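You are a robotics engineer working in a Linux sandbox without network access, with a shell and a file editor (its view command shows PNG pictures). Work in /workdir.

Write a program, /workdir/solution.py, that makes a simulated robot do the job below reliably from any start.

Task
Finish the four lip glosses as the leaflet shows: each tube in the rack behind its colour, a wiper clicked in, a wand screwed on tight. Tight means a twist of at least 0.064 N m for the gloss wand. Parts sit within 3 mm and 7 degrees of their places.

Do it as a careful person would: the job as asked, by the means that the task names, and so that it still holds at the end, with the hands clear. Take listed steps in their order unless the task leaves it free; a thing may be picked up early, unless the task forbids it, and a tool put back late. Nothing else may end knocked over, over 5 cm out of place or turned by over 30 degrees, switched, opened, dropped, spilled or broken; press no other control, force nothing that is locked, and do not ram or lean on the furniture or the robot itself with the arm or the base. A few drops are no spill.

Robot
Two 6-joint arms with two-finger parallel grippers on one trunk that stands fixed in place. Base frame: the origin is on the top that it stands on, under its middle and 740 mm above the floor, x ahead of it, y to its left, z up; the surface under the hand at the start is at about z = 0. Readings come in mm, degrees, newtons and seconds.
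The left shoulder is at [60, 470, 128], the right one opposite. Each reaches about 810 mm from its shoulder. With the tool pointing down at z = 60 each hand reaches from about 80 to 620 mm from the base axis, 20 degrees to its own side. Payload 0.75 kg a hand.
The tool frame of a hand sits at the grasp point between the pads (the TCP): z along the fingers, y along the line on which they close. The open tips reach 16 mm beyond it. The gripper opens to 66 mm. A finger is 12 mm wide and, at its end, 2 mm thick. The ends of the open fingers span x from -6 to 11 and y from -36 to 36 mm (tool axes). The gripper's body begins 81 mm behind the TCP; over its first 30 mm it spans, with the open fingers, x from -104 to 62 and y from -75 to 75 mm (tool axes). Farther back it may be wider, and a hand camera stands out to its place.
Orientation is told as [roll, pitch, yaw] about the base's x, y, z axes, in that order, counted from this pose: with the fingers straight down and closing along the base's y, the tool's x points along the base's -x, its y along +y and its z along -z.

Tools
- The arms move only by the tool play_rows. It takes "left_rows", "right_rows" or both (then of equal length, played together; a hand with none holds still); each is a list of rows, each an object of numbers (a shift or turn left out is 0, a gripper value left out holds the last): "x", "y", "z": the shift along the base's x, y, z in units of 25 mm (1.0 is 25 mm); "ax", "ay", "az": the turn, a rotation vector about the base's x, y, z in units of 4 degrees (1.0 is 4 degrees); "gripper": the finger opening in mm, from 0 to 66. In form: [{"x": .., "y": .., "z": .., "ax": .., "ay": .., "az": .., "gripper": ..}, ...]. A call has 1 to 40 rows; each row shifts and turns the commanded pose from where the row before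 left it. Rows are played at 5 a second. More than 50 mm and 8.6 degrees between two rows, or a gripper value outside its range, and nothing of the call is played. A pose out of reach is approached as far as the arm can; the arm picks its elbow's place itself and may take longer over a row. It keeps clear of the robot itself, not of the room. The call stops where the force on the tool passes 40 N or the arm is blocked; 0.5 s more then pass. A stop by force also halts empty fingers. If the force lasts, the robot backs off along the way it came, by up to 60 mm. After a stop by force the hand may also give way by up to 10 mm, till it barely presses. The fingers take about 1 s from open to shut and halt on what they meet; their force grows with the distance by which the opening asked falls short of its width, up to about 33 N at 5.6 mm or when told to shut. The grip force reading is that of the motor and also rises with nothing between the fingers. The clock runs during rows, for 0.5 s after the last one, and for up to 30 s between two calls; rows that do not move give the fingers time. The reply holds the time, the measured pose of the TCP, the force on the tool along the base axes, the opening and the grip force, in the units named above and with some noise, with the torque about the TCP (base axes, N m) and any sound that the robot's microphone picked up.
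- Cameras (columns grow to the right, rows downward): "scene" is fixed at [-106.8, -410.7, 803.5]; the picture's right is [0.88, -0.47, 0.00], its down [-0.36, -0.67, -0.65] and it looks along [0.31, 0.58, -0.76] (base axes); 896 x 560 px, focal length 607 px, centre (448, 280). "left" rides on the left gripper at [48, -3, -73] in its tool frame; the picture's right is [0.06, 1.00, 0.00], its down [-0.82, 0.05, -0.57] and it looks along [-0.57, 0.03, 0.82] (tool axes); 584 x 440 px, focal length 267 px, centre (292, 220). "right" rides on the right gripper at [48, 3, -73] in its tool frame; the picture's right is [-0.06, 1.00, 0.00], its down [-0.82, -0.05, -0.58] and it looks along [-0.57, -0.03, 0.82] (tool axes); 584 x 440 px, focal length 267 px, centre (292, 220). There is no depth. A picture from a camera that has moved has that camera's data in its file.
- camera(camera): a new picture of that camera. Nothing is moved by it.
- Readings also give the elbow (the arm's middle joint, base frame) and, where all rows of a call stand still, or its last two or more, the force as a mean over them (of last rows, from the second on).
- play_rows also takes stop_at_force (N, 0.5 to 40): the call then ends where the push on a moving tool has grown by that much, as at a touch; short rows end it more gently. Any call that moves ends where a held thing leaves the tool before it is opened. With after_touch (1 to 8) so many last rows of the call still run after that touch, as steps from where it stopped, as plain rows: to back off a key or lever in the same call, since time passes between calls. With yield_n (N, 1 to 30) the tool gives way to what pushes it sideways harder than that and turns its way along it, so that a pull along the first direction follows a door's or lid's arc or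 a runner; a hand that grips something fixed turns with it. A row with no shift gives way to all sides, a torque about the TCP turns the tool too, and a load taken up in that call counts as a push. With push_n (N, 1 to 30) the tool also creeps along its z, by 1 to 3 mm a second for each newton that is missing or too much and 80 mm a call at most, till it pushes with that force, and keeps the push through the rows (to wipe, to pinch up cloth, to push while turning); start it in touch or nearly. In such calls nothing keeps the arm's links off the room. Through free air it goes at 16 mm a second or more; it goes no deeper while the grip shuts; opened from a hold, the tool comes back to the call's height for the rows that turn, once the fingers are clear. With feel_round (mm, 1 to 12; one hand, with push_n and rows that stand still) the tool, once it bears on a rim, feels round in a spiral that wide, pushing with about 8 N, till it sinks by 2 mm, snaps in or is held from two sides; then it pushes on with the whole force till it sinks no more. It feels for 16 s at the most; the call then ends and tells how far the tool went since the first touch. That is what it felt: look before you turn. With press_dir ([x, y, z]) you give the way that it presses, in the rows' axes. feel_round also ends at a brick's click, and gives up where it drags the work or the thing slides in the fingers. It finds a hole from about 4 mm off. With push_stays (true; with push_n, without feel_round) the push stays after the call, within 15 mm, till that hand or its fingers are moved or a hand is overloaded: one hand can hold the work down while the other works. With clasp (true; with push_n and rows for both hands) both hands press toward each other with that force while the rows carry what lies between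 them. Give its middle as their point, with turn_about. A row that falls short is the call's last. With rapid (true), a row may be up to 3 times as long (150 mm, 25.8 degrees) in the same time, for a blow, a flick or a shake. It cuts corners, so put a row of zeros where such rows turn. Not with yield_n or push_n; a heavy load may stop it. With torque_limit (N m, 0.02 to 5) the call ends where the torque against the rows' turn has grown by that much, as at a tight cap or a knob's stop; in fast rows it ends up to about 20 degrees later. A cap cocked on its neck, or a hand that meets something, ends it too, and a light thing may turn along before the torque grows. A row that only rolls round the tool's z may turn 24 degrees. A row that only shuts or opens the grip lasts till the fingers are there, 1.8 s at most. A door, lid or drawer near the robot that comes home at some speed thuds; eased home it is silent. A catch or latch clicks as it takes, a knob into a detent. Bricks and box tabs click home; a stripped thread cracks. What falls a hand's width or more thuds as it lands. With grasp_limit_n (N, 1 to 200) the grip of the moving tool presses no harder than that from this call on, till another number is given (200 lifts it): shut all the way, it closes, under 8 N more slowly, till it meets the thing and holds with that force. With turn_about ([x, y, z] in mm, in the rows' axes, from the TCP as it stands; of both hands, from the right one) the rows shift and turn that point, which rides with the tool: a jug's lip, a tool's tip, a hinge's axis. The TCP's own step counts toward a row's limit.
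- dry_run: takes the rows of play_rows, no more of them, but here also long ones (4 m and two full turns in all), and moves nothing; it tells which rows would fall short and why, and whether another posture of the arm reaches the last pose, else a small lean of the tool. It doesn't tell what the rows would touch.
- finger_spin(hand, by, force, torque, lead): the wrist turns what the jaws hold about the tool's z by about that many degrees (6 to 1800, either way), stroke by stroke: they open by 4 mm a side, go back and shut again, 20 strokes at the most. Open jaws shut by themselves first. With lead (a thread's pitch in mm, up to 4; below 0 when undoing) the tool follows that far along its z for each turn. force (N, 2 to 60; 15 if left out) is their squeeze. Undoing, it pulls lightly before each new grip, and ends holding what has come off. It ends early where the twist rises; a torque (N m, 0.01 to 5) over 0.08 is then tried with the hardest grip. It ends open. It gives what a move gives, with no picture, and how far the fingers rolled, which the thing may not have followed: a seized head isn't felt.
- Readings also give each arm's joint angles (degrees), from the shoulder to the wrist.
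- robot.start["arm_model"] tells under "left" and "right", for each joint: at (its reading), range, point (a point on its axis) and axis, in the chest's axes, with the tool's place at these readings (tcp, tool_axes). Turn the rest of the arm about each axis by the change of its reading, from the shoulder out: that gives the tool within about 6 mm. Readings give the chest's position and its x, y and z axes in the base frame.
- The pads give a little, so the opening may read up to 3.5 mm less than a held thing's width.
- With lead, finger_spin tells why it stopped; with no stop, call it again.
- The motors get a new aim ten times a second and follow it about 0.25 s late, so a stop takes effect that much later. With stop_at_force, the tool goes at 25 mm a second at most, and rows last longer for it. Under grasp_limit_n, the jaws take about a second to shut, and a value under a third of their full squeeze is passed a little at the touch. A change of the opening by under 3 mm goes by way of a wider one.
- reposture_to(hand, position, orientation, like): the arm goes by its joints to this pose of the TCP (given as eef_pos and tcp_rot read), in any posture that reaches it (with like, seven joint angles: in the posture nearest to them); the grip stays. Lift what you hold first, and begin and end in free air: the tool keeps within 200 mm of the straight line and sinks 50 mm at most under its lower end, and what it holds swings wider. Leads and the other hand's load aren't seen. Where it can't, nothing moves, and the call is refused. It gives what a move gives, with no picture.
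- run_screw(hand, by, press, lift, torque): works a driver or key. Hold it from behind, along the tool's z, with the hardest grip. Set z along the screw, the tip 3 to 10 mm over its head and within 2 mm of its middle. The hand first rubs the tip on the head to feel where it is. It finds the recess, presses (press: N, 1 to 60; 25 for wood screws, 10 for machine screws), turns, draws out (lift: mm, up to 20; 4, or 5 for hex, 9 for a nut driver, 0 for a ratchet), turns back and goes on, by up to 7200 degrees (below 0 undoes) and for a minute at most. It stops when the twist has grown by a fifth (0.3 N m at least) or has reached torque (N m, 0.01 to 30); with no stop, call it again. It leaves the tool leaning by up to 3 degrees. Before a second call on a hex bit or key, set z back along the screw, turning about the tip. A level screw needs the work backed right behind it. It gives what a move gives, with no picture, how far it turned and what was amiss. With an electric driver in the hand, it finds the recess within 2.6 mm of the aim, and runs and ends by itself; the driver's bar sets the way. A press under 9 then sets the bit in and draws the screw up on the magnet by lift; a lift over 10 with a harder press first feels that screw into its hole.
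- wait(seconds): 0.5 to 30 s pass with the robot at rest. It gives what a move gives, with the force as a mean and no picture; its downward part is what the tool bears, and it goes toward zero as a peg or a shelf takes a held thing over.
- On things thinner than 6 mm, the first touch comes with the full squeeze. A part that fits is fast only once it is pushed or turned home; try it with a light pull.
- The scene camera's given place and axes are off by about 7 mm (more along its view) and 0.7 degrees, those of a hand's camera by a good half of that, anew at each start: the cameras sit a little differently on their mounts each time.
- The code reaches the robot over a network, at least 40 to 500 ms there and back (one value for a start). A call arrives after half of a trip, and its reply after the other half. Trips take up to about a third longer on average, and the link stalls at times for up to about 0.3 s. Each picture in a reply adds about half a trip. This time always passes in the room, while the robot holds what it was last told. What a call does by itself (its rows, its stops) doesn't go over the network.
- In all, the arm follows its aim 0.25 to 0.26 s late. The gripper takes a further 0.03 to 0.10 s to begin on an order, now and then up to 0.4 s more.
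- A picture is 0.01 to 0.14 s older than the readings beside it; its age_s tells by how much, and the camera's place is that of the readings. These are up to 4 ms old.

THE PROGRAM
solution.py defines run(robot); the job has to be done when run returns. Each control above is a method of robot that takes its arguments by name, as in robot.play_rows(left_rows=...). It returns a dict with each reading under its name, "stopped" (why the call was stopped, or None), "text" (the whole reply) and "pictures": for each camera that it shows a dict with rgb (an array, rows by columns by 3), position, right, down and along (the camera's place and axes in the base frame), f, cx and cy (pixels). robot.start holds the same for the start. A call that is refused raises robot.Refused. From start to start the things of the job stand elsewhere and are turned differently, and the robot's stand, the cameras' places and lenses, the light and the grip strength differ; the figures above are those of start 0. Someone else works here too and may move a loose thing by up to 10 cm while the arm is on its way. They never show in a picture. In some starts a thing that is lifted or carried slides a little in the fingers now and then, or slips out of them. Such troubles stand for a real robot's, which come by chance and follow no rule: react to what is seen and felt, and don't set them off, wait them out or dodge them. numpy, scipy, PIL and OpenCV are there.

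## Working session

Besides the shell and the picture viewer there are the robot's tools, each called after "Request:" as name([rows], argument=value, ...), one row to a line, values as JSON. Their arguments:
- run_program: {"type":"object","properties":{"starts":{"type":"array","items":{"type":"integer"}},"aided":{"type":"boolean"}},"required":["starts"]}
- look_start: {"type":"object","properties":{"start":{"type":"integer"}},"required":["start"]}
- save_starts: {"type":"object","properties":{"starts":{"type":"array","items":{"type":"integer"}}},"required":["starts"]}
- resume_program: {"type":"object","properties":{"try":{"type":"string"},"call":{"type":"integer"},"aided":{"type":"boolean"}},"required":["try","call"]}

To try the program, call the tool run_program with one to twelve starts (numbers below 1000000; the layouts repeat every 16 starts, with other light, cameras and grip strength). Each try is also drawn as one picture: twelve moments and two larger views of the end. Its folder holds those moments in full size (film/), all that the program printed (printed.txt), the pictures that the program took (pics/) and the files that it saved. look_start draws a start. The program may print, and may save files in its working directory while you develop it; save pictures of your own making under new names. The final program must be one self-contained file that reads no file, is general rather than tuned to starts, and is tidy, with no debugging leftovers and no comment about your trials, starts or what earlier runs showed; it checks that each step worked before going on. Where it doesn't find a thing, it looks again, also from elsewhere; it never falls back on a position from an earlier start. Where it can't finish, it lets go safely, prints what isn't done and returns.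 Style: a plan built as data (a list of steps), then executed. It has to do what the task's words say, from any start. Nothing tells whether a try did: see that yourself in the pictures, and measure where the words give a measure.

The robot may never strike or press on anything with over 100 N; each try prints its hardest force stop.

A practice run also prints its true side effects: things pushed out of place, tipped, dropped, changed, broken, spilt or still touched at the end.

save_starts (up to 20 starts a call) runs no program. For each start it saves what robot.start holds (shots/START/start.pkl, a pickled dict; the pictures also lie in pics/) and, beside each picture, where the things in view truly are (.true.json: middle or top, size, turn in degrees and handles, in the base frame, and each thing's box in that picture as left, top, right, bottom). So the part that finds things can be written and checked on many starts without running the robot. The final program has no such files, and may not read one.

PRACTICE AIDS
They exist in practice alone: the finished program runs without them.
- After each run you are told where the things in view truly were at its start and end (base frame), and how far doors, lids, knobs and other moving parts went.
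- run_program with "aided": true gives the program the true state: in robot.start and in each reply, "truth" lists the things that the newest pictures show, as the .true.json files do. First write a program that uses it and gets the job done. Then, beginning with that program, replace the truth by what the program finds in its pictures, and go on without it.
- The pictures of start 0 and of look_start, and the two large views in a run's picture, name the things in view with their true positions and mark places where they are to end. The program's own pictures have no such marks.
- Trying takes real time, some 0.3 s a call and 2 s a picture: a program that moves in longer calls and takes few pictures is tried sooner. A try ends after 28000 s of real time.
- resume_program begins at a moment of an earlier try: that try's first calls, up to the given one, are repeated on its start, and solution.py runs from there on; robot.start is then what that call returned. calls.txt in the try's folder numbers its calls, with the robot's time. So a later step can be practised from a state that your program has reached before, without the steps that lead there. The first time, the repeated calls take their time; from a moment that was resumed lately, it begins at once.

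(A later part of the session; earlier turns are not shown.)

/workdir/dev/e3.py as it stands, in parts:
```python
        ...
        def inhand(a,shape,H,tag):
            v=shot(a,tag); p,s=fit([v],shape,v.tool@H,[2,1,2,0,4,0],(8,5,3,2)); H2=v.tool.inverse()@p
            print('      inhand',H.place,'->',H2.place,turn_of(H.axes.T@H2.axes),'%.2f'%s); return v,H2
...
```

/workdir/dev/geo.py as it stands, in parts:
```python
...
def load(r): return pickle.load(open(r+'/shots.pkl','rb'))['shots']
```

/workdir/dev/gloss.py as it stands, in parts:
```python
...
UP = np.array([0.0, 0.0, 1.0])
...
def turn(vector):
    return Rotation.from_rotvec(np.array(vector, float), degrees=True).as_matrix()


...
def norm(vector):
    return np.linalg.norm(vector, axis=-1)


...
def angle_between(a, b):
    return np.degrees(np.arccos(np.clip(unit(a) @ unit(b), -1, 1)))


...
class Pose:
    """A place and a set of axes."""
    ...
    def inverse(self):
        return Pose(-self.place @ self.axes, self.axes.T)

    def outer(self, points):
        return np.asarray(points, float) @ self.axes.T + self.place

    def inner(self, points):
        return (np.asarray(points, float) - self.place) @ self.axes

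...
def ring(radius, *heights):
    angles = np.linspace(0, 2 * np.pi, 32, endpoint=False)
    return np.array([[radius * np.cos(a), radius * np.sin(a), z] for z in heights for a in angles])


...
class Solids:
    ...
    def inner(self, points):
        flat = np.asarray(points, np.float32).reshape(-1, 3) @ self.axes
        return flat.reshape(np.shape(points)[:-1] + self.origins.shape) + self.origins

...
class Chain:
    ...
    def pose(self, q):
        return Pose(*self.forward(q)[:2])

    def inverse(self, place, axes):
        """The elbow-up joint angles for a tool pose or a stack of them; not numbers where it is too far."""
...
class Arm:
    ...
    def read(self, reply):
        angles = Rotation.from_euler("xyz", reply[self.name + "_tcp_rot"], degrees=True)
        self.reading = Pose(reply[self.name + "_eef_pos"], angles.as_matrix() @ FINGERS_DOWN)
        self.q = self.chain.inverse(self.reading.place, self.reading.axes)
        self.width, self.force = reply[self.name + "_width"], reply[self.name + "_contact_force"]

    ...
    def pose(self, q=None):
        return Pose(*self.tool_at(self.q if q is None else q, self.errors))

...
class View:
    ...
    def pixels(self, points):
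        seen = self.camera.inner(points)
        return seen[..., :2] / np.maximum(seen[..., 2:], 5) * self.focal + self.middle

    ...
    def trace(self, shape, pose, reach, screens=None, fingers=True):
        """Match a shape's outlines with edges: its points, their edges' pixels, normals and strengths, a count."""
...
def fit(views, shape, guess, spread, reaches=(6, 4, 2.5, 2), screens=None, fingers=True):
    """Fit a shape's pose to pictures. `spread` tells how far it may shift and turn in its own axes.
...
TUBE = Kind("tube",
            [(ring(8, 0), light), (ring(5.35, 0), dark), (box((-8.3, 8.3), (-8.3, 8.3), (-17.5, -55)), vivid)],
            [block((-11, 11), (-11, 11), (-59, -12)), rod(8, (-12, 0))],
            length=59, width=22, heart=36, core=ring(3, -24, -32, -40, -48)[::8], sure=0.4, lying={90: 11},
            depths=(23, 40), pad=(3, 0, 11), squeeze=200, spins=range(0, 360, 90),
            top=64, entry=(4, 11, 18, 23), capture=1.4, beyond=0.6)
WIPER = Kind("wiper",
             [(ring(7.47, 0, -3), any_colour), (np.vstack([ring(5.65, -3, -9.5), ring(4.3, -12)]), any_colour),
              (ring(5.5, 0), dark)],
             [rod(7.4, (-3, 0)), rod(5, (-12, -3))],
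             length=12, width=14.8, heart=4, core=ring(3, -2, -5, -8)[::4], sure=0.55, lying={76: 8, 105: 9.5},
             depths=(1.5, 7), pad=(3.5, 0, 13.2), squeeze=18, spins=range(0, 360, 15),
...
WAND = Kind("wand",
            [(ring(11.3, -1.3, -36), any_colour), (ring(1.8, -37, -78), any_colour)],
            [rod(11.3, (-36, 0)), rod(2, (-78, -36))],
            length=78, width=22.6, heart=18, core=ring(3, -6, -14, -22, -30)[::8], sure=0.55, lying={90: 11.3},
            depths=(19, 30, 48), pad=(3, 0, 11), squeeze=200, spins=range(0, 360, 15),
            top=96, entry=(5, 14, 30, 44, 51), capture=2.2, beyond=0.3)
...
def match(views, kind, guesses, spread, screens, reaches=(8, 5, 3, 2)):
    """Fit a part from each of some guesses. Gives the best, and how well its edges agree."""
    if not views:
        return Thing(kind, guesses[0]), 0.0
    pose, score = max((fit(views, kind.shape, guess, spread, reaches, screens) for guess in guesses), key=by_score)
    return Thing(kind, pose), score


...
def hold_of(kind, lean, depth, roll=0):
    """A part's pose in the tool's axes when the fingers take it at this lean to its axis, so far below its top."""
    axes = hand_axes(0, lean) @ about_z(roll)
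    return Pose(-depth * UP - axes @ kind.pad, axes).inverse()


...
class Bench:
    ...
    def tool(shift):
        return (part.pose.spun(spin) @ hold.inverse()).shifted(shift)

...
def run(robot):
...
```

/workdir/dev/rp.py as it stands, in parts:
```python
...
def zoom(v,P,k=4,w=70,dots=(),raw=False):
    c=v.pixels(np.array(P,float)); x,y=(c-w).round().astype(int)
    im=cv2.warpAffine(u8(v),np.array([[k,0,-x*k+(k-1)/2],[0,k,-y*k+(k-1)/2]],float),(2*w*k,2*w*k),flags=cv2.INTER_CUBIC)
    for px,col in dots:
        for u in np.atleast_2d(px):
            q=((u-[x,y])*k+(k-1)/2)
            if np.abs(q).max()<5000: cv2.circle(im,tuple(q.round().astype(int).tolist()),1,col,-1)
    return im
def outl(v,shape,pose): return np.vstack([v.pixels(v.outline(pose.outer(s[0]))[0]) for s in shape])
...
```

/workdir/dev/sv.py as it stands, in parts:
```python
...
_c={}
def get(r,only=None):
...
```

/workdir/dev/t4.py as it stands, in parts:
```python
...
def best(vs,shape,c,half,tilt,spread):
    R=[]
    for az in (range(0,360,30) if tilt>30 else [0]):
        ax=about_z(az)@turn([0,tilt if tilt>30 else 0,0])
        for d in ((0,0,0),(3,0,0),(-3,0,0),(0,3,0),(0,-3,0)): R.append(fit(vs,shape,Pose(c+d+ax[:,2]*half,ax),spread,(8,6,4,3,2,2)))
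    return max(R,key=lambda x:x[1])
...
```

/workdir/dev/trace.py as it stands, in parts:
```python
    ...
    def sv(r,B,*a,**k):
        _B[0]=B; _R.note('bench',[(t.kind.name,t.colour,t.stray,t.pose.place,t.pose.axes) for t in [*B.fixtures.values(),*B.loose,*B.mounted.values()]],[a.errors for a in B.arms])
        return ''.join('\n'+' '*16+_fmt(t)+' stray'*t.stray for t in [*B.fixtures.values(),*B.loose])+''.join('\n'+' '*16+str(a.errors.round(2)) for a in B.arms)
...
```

View /tmp/s.png

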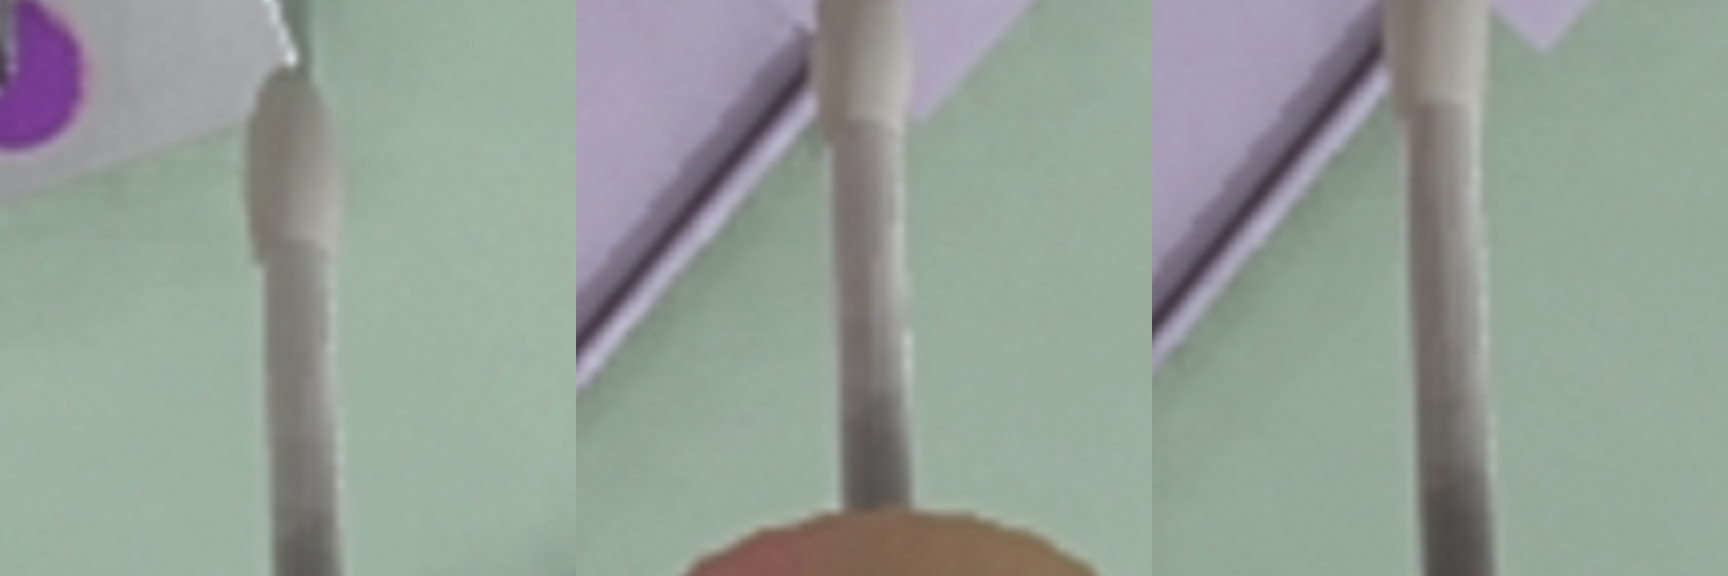

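```bash
cd /workdir/dev; export OMP_NUM_THREADS=1; cat > t72.py <<'EOF'
"""collect the in-hand views of all kinds"""
from sv import *
import sv,re
out=[]
for r in ['016_start11','016_start27','017_start11','017_start27','020_start66','020_start67','020_start77','024_start100','024_start116']+sys.argv[1:]:
    try: L=open(f'/workdir/runs/{r}/trace.txt').read().split('\n')
    except Exception as e: print(r,e); continue
    ids={}; first=True
    for j,l in enumerate(L):
        if ' take ' in l: first=True; m=re.search(r'lean (-?\d+)',l); lean=int(m[1]) if m else None
        if 'check_load ->' in l:
            m=re.search(r'view(\d+) <(\w+)',L[j-1])
            if m: ids[int(m[1])]=(m[2],first,lean); first=False
    sv._c.clear(); V,D=get(r,set(ids))
    for i,(k,first,lean) in ids.items():
        v=V[i]; v.arm.robot=None; v.run=r; v.kind=k; v.first=first; v.lean=lean; v.rgb=v.rgb.astype(np.float16)
        v.matches=[(kk.name,p,s) for kk,p,s in v.matches]; out.append(v)
    print(r,len(ids))
pickle.dump(out,open('/tmp/inhand.pkl','wb'))
EOF
python t72.py; ls -la /tmp/inhand.pkl
```

```text
016_start11 [Errno 2] No such file or directory: '/workdir/runs/016_start11/trace.txt'
016_start27 [Errno 2] No such file or directory: '/workdir/runs/016_start27/trace.txt'
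017_start11 [Errno 2] No such file or directory: '/workdir/runs/017_start11/trace.txt'
017_start27 [Errno 2] No such file or directory: '/workdir/runs/017_start27/trace.txt'
020_start66 29
020_start67 30
020_start77 34
024_start100 28
024_start116 43
-rw-r--r-- 1 agent agent 295630771 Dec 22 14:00 /tmp/inhand.pkl
```

```bash
cd /workdir/dev; export OMP_NUM_THREADS=1; cat > t73.py <<'EOF'
from sv import *
V=pickle.load(open('/tmp/inhand.pkl','rb'))
V=[v for v in V if v.kind=='wand']
for v in V: v.rgb=v.rgb.astype(np.float32)
def truth(v,pose):
    c=pose.outer([0,0,-39]); T=[t for t in v.truth if t['name']=='gloss wand']
    t=min(T,key=lambda t:norm(np.array(t['centre'])-c)); return t,c-np.array(t['centre'])
def shape(R=11.3,top=-1.3,bot=-36,r=1.7,b0=-67,rb=2.4,cz=-71,end=-78):
    zs=np.array([b0,cz,(cz+end)/2,cz*0.2+end*0.8,end]); rs=rb*np.sqrt(np.clip(1-((zs-cz)/(end-cz))**2,0.06,1))
    return [(ring(R,top,bot),any_colour),(ring(r,bot-1,b0),any_colour),(np.vstack([ring(a,z) for a,z in zip(rs,zs)]),any_colour)]
def search(v,S,prior):
    pad=WAND.pad
    swings=[Pose(pad,turn([0,a,0]))@Pose(pad).inverse() for a in (-18,-12,-6,0,6,12,18)]
    G=[v.tool@s@prior@Pose(UP*d) for s in swings for d in (-4,0,4)]
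    return sorted([fit([v],S,g,[2,0.7,2,1,4,0],(8,5,3,2)) for g in G],key=by_score)[::-1]
if __name__=='__main__':
  S=shape()
  for v in V:
    prior=v.tool.inverse()@v.matches[0][1]
    F=search(v,S,prior); p,s=F[0]; t,e=truth(v,p); v.best=p
    l=lambda p:angle_between(p.axis,-v.tool.axis)
    print(v.run[4:],v.i,v.arm.name[0],v.lean,'F'*v.first,'old %.0f/%.2f'%(l(v.matches[0][1]),v.matches[0][2]),'new %.0f/%.2f'%(l(p),s),'tilt %.0f true %s'%(angle_between(p.axis,UP),t['tilt']),e.round(1),(v.tool.inverse()@p).inner(WAND.pad).round(1))
  pickle.dump([v.best for v in V],open('/tmp/best.pkl','wb'))
EOF
python t73.py
```

```text
start66 360 r 10 F old 8/0.86 new 9/0.94 tilt 1 true 1 [-3.  -1.2  0.5] [  0.5   0.1 -19.7]
start66 362 r 10  old 8/0.82 new 9/0.90 tilt 1 true 1 [-2.9 -1.3  0.6] [  0.6   0.1 -19.8]
start66 396 r 10 F old 9/0.84 new 10/0.92 tilt 1 true 1 [-2.8 -0.6  0.2] [ -0.1   0.1 -19. ]
start66 398 r 10  old 9/0.84 new 10/0.89 tilt 1 true 1 [-2.1 -1.6  0.2] [  0.    0.1 -19. ]
start66 428 r 10 F old 11/0.75 new 7/0.82 tilt 4 true 0 [-2.4 -0.4  1.5] [  0.4   0.1 -20.2]
start66 430 r 10  old 9/0.85 new 10/0.90 tilt 1 true 1 [-2.9 -0.8  0.1] [ -0.9   0.1 -19.1]
start66 462 r 10 F old 9/0.81 new 11/0.89 tilt 1 true 1 [-2.5 -0.5 -0.7] [ -0.4   0.  -19.6]
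start66 464 r 10  old 9/0.82 new 11/0.88 tilt 1 true 1 [-2.9  0.  -0.6] [ -0.4   0.  -19.6]
start66 466 r 10  old 9/0.88 new 11/0.93 tilt 2 true 2 [-2.4  0.3 -0.1] [ -0.5   0.1 -19.6]
start67 425 r 55 F old 55/0.73 new 54/0.86 tilt 1 true 1 [0.6 0.2 1. ] [ -0.1  -0.  -19.4]
start67 427 r 55  old 52/0.77 new 54/0.88 tilt 1 true 1 [1.5 0.8 0.7] [  0.2  -0.1 -19.5]
start67 453 r 0 F old 1/0.94 new 3/0.96 tilt 3 true 1 [2.8 0.5 1.5] [  0.9   0.1 -22.2]
start67 455 r 0  old 1/0.93 new 0/0.94 tilt 1 true 1 [3.5 0.2 0.1] [ -0.2   0.1 -20.2]
start67 486 r 20 F old 19/0.84 new 12/0.89 tilt 9 true 1 [2.8 0.1 1.1] [  1.9  -0.  -22.1]
start67 488 r 20  old 19/0.85 new 20/0.91 tilt 1 true 1 [ 2.9  0.2 -0.4] [ -0.7   0.1 -20. ]
start67 513 r 30 F old 29/0.85 new 28/0.83 tilt 2 true 1 [2.6 0.2 0.2] [  1.1   0.  -18.9]
start67 515 r 30  old 29/0.85 new 31/0.87 tilt 1 true 1 [2.8 0.6 0. ] [  0.6  -0.  -18.8]
start77 407 r 50 F old 45/0.66 new 46/0.69 tilt 4 true 0 [-1.3 -0.4 -0.1] [  2.6  -0.1 -18.9]
start77 409 r 50  old 48/0.80 new 49/0.84 tilt 4 true 4 [1.5 0.1 0.2] [ -0.7   0.  -19. ]
start77 441 r 10 F old 9/0.86 new 10/0.89 tilt 0 true 0 [ 1.4 -0.  -0.8] [ -0.2   0.2 -18.6]
start77 443 r 10  old 9/0.83 new 10/0.84 tilt 2 true 2 [ 0.8 -0.5 -0.6] [ -0.    0.  -18.8]
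start77 456 r 10  old 9/0.82 new 10/0.87 tilt 2 true 2 [ 0.2 -0.3  0.5] [  0.1  -0.  -19. ]
start77 470 r 10  old 9/0.82 new 10/0.90 tilt 1 true 1 [ 0.7 -0.7 -0.2] [ -0.1   0.1 -18.7]
start77 487 r 10  old 9/0.86 new 10/0.90 tilt 1 true 1 [ 1.2 -0.3 -0.1] [ -0.1   0.1 -18.7]
start77 525 r 10 F old 10/0.77 new 10/0.85 tilt 1 true 1 [ 0.3 -0.5 -0.8] [ -0.5   0.2 -18.3]
start77 527 r 10  old 9/0.83 new 10/0.88 tilt 0 true 0 [ 0.5 -0.8 -0.3] [ -0.3   0.  -18.6]
start77 550 r 20 F old 19/0.77 new 21/0.81 tilt 1 true 0 [ 1.4  0.5 -0.8] [ -0.7   0.1 -19.1]
start77 552 r 20  old 19/0.86 new 15/0.89 tilt 4 true 1 [-0.2 -0.8  1.1] [  1.2  -0.1 -20.3]
start77 566 r 20  old 19/0.76 new 16/0.81 tilt 3 true 1 [-0.3 -0.9  0.5] [  0.9  -0.  -20.1]
start100 343 r 80 F old 80/0.80 new 78/0.85 tilt 89 true 90 [-1.5  3.   0.8] [  0.7  -0.  -18.9]
start100 375 l 50 F old 48/0.75 new 49/0.80 tilt 14 true 14 [-2.8  6.5 -0.6] [  1.1  -0.  -18.5]
start100 377 l 50  old 47/0.74 new 49/0.80 tilt 1 true 2 [-2.2  5.2  1.1] [  1.3   0.1 -18.5]
start100 393 l 50  old 47/0.76 new 49/0.81 tilt 1 true 2 [-1.2  6.   0.9] [  1.2   0.  -18.4]
start100 420 l 30 F old 29/0.82 new 30/0.85 tilt 1 true 1 [-1.9  3.5  1.7] [ -0.2  -0.2 -19. ]
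start100 422 l 30  old 29/0.82 new 30/0.82 tilt 2 true 1 [-2.   5.1  0.5] [ -0.5  -0.1 -18.9]
start100 449 r 40 F old 38/0.59 new 29/0.67 tilt 6 true 6 [-2.2  1.1  4.5] [  4.3   0.  -22. ]
start100 451 r 40  old 38/0.57 new 43/0.66 tilt 5 true 3 [ 0.4  4.9 -2.4] [ -4.3   0.1 -15.8]
start100 461 r 40  old 38/0.76 new 41/0.83 tilt 3 true 3 [-1.9  2.   1.2] [  0.7  -0.  -19.1]
start100 487 r 40 F old 39/0.78 new 41/0.80 tilt 6 true 6 [-1.9  0.1  2.3] [  0.9   0.  -18.6]
start100 489 r 40  old 39/0.76 new 40/0.81 tilt 1 true 2 [-3.   1.2  2. ] [  0.9  -0.  -18.6]
start116 426 r 80 F old 80/0.79 new 81/0.82 tilt 91 true 91 [-1.6  2.6  1. ] [ -0.3  -0.  -18.6]
start116 465 l 50 F old 49/0.72 new 50/0.80 tilt 15 true 15 [-2.2  6.6 -1.2] [  0.9   0.  -18.6]
start116 467 l 50  old 51/0.74 new 50/0.83 tilt 2 true 1 [-2.   4.8 -0.4] [  0.9  -0.1 -18.6]
start116 496 l 40 F old 38/0.83 new 40/0.88 tilt 5 true 5 [-4.1  1.9  2.2] [  0.9   0.  -18.4]
start116 498 l 40  old 39/0.81 new 40/0.87 tilt 2 true 1 [-3.3  3.1  1.1] [  1.    0.  -18.4]
start116 536 r 40 F old 35/0.60 new 38/0.79 tilt 3 true 3 [-2.2  0.6  2.7] [  0.1  -0.1 -17.1]
start116 539 r 40  old 26/0.70 new 37/0.79 tilt 11 true 11 [0.  1.3 0.9] [  0.2  -0.1 -17.1]
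start116 550 r 40  old 27/0.69 new 39/0.80 tilt 13 true 13 [0.6 1.1 1.1] [  0.1  -0.1 -17.1]
start116 558 r 40  old 29/0.68 new 41/0.74 tilt 14 true 14 [0.1 1.9 1.3] [ -0.   -0.1 -17.1]
start116 567 r 40  old 30/0.68 new 43/0.78 tilt 14 true 14 [-0.   1.   1.5] [ -0.1  -0.1 -17.1]
start116 584 r 40  old 32/0.69 new 45/0.78 tilt 15 true 15 [0.1 1.1 1.6] [ -0.2  -0.1 -17.1]
start116 595 r 40  old 33/0.67 new 47/0.77 tilt 15 true 13 [ 1.6  3.9 -1.5] [ -4.4   0.3 -14.6]
start116 609 r 40  old 32/0.68 new 43/0.80 tilt 10 true 12 [0.9 1.8 0.9] [ -0.9  -0.1 -15.2]
start116 621 r 40  old 33/0.69 new 46/0.77 tilt 14 true 14 [-0.3  0.9  1.8] [ -0.7  -0.2 -15.4]
start116 631 r 40  old 34/0.67 new 47/0.78 tilt 14 true 15 [-0.2  1.   1.3] [ -0.4  -0.1 -15.5]
start116 640 r 40  old 36/0.67 new 50/0.76 tilt 16 true 15 [ 1.7  2.6 -1.6] [ -4.    0.1 -12.4]
start116 657 r 40  old 41/0.67 new 59/0.79 tilt 24 true 25 [0.3 1.7 0.6] [ -1.   -0.1 -14.5]
start116 729 r -90 F old 88/0.85 new 88/0.84 tilt 89 true 90 [-1.6  2.3  1.1] [ -1.   -0.  -17.6]
start116 773 l 50 F old 48/0.80 new 50/0.85 tilt 15 true 15 [-2.7  4.   0.5] [ -1.1  -0.1 -18.6]
start116 775 l 50  old 48/0.76 new 50/0.85 tilt 2 true 1 [-2.2  4.6  0.2] [ -1.1  -0.  -18.6]
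start116 804 r 40 F old 38/0.59 new 40/0.70 tilt 5 true 5 [-2.6  0.4  3.3] [  1.   -0.2 -18.8]
start116 806 r 40  old 42/0.69 new 41/0.80 tilt 2 true 2 [-3.1  0.7  1.8] [  1.1  -0.1 -18.9]
start116 816 r 40  old 40/0.72 new 40/0.82 tilt 1 true 1 [-3.   1.2  1.4] [  0.9  -0.1 -18.8]
```

```bash
cd /workdir/dev; export OMP_NUM_THREADS=1; cat > t74.py <<'EOF'
from t73 import *
best=pickle.load(open('/tmp/best.pkl','rb'))
def lean(v,p):
    a=v.tool.axes.T@p.axis; return np.degrees(np.arctan2(-a[0],-a[2]))
# true pose: swing round the pad until the tilt agrees
good=[]
for v,p in zip(V,best):
    t,e=truth(v,p); h=v.tool.inverse()@p
    ok=abs(angle_between(p.axis,UP)-t['tilt'])<1.6 and abs(h.inner(WAND.pad)[0])<1.4 and t['tilt']<60
    v.good=p if ok else None
G=[v for v in V if v.good and not (v.run[-3:]=='116' and 545<v.i<660 and v.i!=584)]
def mean(S): return np.mean([fit([v],S,v.good,[1,0.7,1,1,1,0],(3,2))[1] for v in G])
if __name__=='__main__':
  print(len(G))
  P=dict(R=11.3,top=-1.3,bot=-36,r=1.7,b0=-67,rb=2.4,cz=-71,end=-78); st=dict(R=.15,top=.4,bot=.4,r=.1,b0=1,rb=.1,cz=1,end=.4); cur=mean(shape(**P)); print(cur)
  for it in range(3):
    for k in P:
        for d in (st[k],-st[k]):
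            while (m:=mean(shape(**{**P,k:P[k]+d})))>cur+1e-4: cur=m; P[k]+=d
    print(round(cur,4),{k:round(x,2) for k,x in P.items()})
EOF
time python t74.py
```

```text
43
0.8501628350353851
0.8592 {'R': 11.15, 'top': -1.3, 'bot': -36, 'r': 1.6, 'b0': -67, 'rb': 2.4, 'cz': -71, 'end': -78}
0.8592 {'R': 11.15, 'top': -1.3, 'bot': -36, 'r': 1.6, 'b0': -67, 'rb': 2.4, 'cz': -71, 'end': -78}
0.8592 {'R': 11.15, 'top': -1.3, 'bot': -36, 'r': 1.6, 'b0': -67, 'rb': 2.4, 'cz': -71, 'end': -78}
real	0m8.441s
user	0m8.155s
sys	0m0.279s
```

```bash
cd /workdir/dev; export OMP_NUM_THREADS=1; cat > t75.py <<'EOF'
from t74 import *
S=shape(R=11.15,r=1.6); ims=[]
for key in ('100:449','100:451','116:804','66:428','67:486','77:407'):
    v=[v for v in V if v.run[9:]+':'+str(v.i)==key][0]
    p,s=fit([v],S,v.tool@hold_of(WAND,v.lean,19),[2,0.7,2,1,4,0],(8,5,3,2))
    pts,px,n,st,c=v.trace(S,p,2)
    im=np.ascontiguousarray(zoom(v,p.outer([0,0,-32]),3,110,[(outl(v,S,p),(0,255,255)),(px[(norm(v.pixels(p.outer(pts))-px)>0.9)|(st<0.6)],(255,0,0))]))
    cv2.putText(im,'%s %.2f lean %.0f/%d'%(key,s,lean(v,p),v.lean),(4,14),0,.5,(255,255,0),1); ims.append(im)
cv2.imwrite('/tmp/s.png',np.vstack([np.hstack(ims[i:i+3]) for i in range(0,len(ims),3)])[...,::-1])
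EOF
python t75.py
```

```text
(no output)
```

View /tmp/s.png

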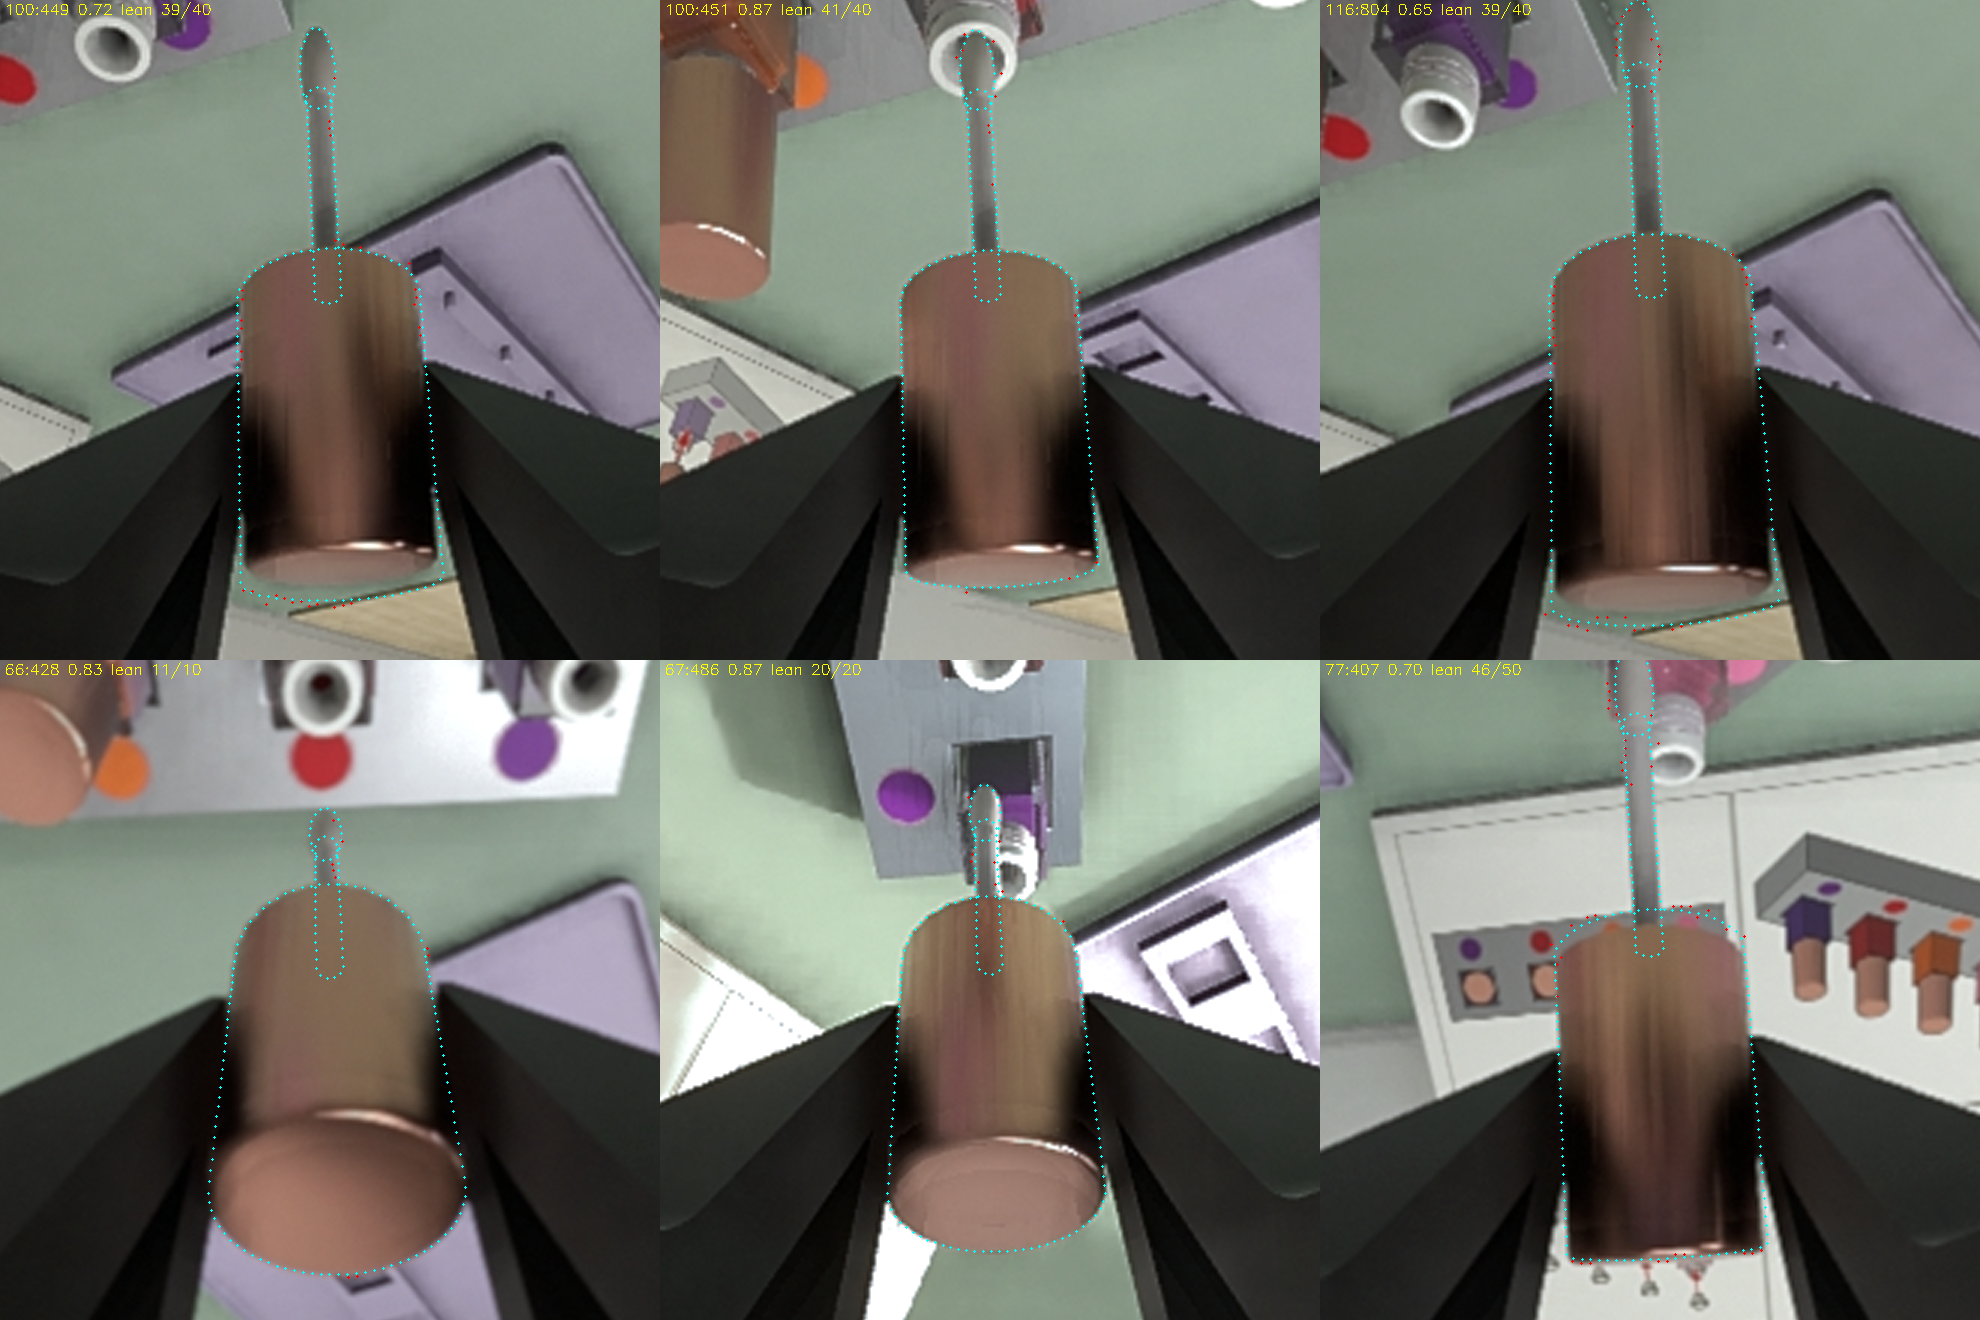

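```bash
cd /workdir/dev; export OMP_NUM_THREADS=1; cat > t76.py <<'EOF'
from sv import *
import time
ALL=pickle.load(open('/tmp/inhand.pkl','rb'))
for v in ALL: v.rgb=v.rgb.astype(np.float32)
def truth(v,kind,pose):
    c=pose.outer([0,0,-kind.length/2]); T=[t for t in v.truth if kind.name in t['name'] and 'tray' not in t['name']]
    t=min(T,key=lambda t:norm(np.array(t['centre'])-c)); return t,c-np.array(t['centre'])
BULB=np.vstack([ring(r,z) for r,z in ((2,-67),(2.4,-71),(2.1,-74.5),(1.4,-76.6),(0.6,-78))])
NEW=[(ring(11.15,-1.3,-36),any_colour),(ring(1.6,-37,-67),any_colour),(BULB,any_colour)]
def swing(kind,a): return Pose(kind.pad,turn([0,a,0]))@Pose(kind.pad).inverse()
def v1(view,kind,prior):
    spread = [2, 0.7, 2, 1, 4, 1.5 * (kind is TUBE)]
    found, score = match([view], kind, [view.tool @ prior], spread, None)
    if score < kind.sure + 0.25:
        slides = [Pose(UP * kind.length * slide) for slide in (0.06, -0.06, -0.13, -0.2)]
        guesses = [view.tool @ swing(kind,a) @ prior @ slide for a in (-12,0,12) for slide in slides]
        other, better = match([view], kind, guesses, spread, None)
        if better > score + 0.1: found, score = other, better
    return view.tool.inverse()@found.pose,score
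def mk(lam,reaches=(6,4,2.5,2),angles=(-12,-6,0,6,12),slides=(0.06,0.03,0,-0.03,-0.07,-0.13,-0.2),sp=[2,0.7,2,1,4],lamx=0.0):
  def v3(view,kind,prior):
    spread = [*sp, 1.5 * (kind is TUBE)]; out=[]
    for a in angles:
      for s in slides:
        p,sc=fit([view],kind.shape,view.tool@swing(kind,a)@prior@Pose(UP*kind.length*s),spread,reaches)
        h=view.tool.inverse()@p; d=h.inner(kind.pad)-prior.inner(kind.pad)
        out.append((h,sc,sc-lam*np.sqrt(1+angle_between(h.axis,prior.axis)**2/4)*2-lamx*np.sqrt(1+norm(d[:2])**2)))
    return max(out,key=by_score)[:2]
  return v3
def evaluate(f,kind,seed=None,verbose=False):
    rng=np.random.default_rng(seed); E=[]; t0=time.time(); prior=None
    for v in ALL:
        if v.kind!=kind.name: continue
        if v.first:
            h=v.tool.inverse()@v.matches[0][1]
            prior=hold_of(kind,v.lean,kind.depths[0])
            if kind is TUBE or norm(prior.place-h.place)>7: prior=h
        p=prior
        if seed is not None: p=swing(kind,rng.uniform(-7,7))@prior@Pose(UP*rng.uniform(-0.03,0.12)*kind.length)
        h,s=f(v,kind,p); t,e=truth(v,kind,v.tool@h); d=abs(angle_between((v.tool@h).axis,UP)-t['tilt'])
        prior=h if seed is None else v.ref
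        if seed is None: v.ref=h
        E.append((d,s))
        if verbose and d>2.5: print('    ',v.run[9:],v.i,'err %.1f score %.2f'%(d,s),e.round(1),h.inner(kind.pad).round(1))
    E=np.array(E); return 'n%d mean %.2f >2.5: %d >5: %d score %.3f min %.2f (%.2fs)'%(len(E),E[:,0].mean(),(E[:,0]>2.5).sum(),(E[:,0]>5).sum(),E[:,1].mean(),E[:,1].min(),(time.time()-t0)/len(E))
if __name__=='__main__':
    print('old',evaluate(v1,WAND),'|',evaluate(v1,WAND,1))
    WAND.shape=NEW
    print('v1',evaluate(v1,WAND,None,True),'|',evaluate(v1,WAND,1))
    for lam,lamx in ((0,0),(0.004,0),(0.004,0.02),(0.008,0.03)):
        f=mk(lam,lamx=lamx); print(lam,lamx,evaluate(f,WAND,None,True),'|',evaluate(f,WAND,1))
EOF
time python t76.py
```

```text
old n63 mean 3.30 >2.5: 14 >5: 12 score 0.771 min 0.57 (0.05s) | n63 mean 3.20 >2.5: 21 >5: 12 score 0.777 min 0.62 (0.07s)
     77 407 err 3.5 score 0.70 [-1.2 -0.3 -0.1] [  2.4  -0.3 -18.9]
     116 657 err 8.2 score 0.67 [1.3 2.7 0.8] [  0.7  -0.1 -15.2]
v1 n63 mean 0.65 >2.5: 2 >5: 1 score 0.839 min 0.65 (0.03s) | n63 mean 1.06 >2.5: 6 >5: 2 score 0.835 min 0.65 (0.06s)
     66 428 err 7.9 score 0.83 [-2.8 -1.   3.6] [  2.1   0.  -22.4]
     67 453 err 3.6 score 0.96 [2.4 0.1 3.1] [  1.7   0.  -23.9]
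     67 486 err 9.9 score 0.88 [ 2.4 -0.4  2.3] [  3.   -0.  -23.5]
     67 488 err 11.4 score 0.89 [ 2.3 -0.7  4. ] [  4.   -0.1 -25. ]
     77 552 err 4.3 score 0.91 [-0.1 -1.3  1.8] [  2.   -0.1 -21.1]
     77 566 err 3.1 score 0.84 [-0.2 -1.5  1.3] [  1.7  -0.1 -21. ]
0 0 n63 mean 1.05 >2.5: 6 >5: 3 score 0.857 min 0.76 (0.27s) | n63 mean 0.88 >2.5: 5 >5: 2 score 0.854 min 0.70 (0.27s)
     67 453 err 3.6 score 0.96 [2.4 0.1 3.1] [  1.7   0.  -23.9]
0.004 0 n63 mean 0.50 >2.5: 1 >5: 0 score 0.857 min 0.76 (0.27s) | n63 mean 0.69 >2.5: 4 >5: 1 score 0.853 min 0.70 (0.26s)
0.004 0.02 n63 mean 0.42 >2.5: 0 >5: 0 score 0.856 min 0.76 (0.25s) | n63 mean 0.50 >2.5: 2 >5: 0 score 0.852 min 0.70 (0.25s)
0.008 0.03 n63 mean 0.39 >2.5: 0 >5: 0 score 0.856 min 0.76 (0.25s) | n63 mean 0.55 >2.5: 2 >5: 0 score 0.851 min 0.70 (0.26s)
real	2m24.829s
user	2m24.166s
sys	0m0.396s
```

```bash
cd /workdir/dev; export OMP_NUM_THREADS=1; cat > t77.py <<'EOF'
from t76 import *
WAND.shape=NEW
def mk2(A,X,angles=(-12,-6,0,6,12),slides=(0.06,0.03,0,-0.03,-0.07,-0.13,-0.2),reaches=(6,4,2.5,2)):
  def f(view,kind,prior):
    spread = [2,0.7,2,1,4, 1.5 * (kind is TUBE)]; out=[]
    for a in angles:
      for s in slides:
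        p,sc=fit([view],kind.shape,view.tool@swing(kind,a)@prior@Pose(UP*kind.length*s),spread,reaches)
        h=view.tool.inverse()@p; d=h.inner(kind.pad)-prior.inner(kind.pad)
        out.append((h,sc,sc-angle_between(h.axis,prior.axis)/A-norm(d[:2])/X))
    return max(out,key=by_score)[:2]
  return f
for K in (WAND,WIPER,TUBE):
    print(K.name,'v1',evaluate(v1,K,None,K is not WAND),'|',evaluate(v1,K,1))
    for A,X in ((160,50),(250,50)):
        f=mk2(A,X); print(A,X,evaluate(f,K,None,True),'|',evaluate(f,K,1))
EOF
time python t77.py
```

```text
wand v1 n63 mean 0.65 >2.5: 2 >5: 1 score 0.839 min 0.65 (0.02s) | n63 mean 1.06 >2.5: 6 >5: 2 score 0.835 min 0.65 (0.06s)
160 50 n63 mean 0.39 >2.5: 0 >5: 0 score 0.855 min 0.76 (0.25s) | n63 mean 0.52 >2.5: 2 >5: 0 score 0.851 min 0.70 (0.25s)
250 50 n63 mean 0.40 >2.5: 0 >5: 0 score 0.855 min 0.76 (0.25s) | n63 mean 0.44 >2.5: 1 >5: 0 score 0.852 min 0.70 (0.25s)
     67 266 err 3.3 score 0.66 [ 3.8 -1.7 -1.9] [ 0.2 -0.7 -1.6]
     67 268 err 6.5 score 0.74 [ 3.5 -1.  -1.8] [ 0.4 -0.7 -1.7]
wiper v1 n46 mean 0.96 >2.5: 2 >5: 1 score 0.773 min 0.59 (0.04s) | n46 mean 1.03 >2.5: 2 >5: 1 score 0.777 min 0.58 (0.04s)
     67 266 err 4.1 score 0.73 [ 3.7 -1.4 -1.6] [ 0.2 -0.6 -2. ]
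160 50 n46 mean 0.88 >2.5: 1 >5: 0 score 0.790 min 0.66 (0.17s) | n46 mean 0.85 >2.5: 1 >5: 0 score 0.791 min 0.66 (0.16s)
     67 266 err 2.8 score 0.74 [ 3.6 -1.4 -1.5] [ 0.1 -0.5 -2. ]
250 50 n46 mean 0.86 >2.5: 1 >5: 0 score 0.791 min 0.66 (0.17s) | n46 mean 0.86 >2.5: 1 >5: 0 score 0.792 min 0.66 (0.16s)
tube v1 n55 mean 0.72 >2.5: 0 >5: 0 score 0.553 min 0.44 (0.06s) | n55 mean 0.98 >2.5: 3 >5: 1 score 0.546 min 0.37 (0.06s)
160 50 n55 mean 0.72 >2.5: 0 >5: 0 score 0.560 min 0.47 (0.16s) | n55 mean 0.72 >2.5: 0 >5: 0 score 0.560 min 0.47 (0.16s)
250 50 n55 mean 0.71 >2.5: 0 >5: 0 score 0.560 min 0.47 (0.16s) | n55 mean 0.72 >2.5: 0 >5: 0 score 0.560 min 0.47 (0.16s)
real	2m25.532s
user	2m25.098s
sys	0m0.352s
```

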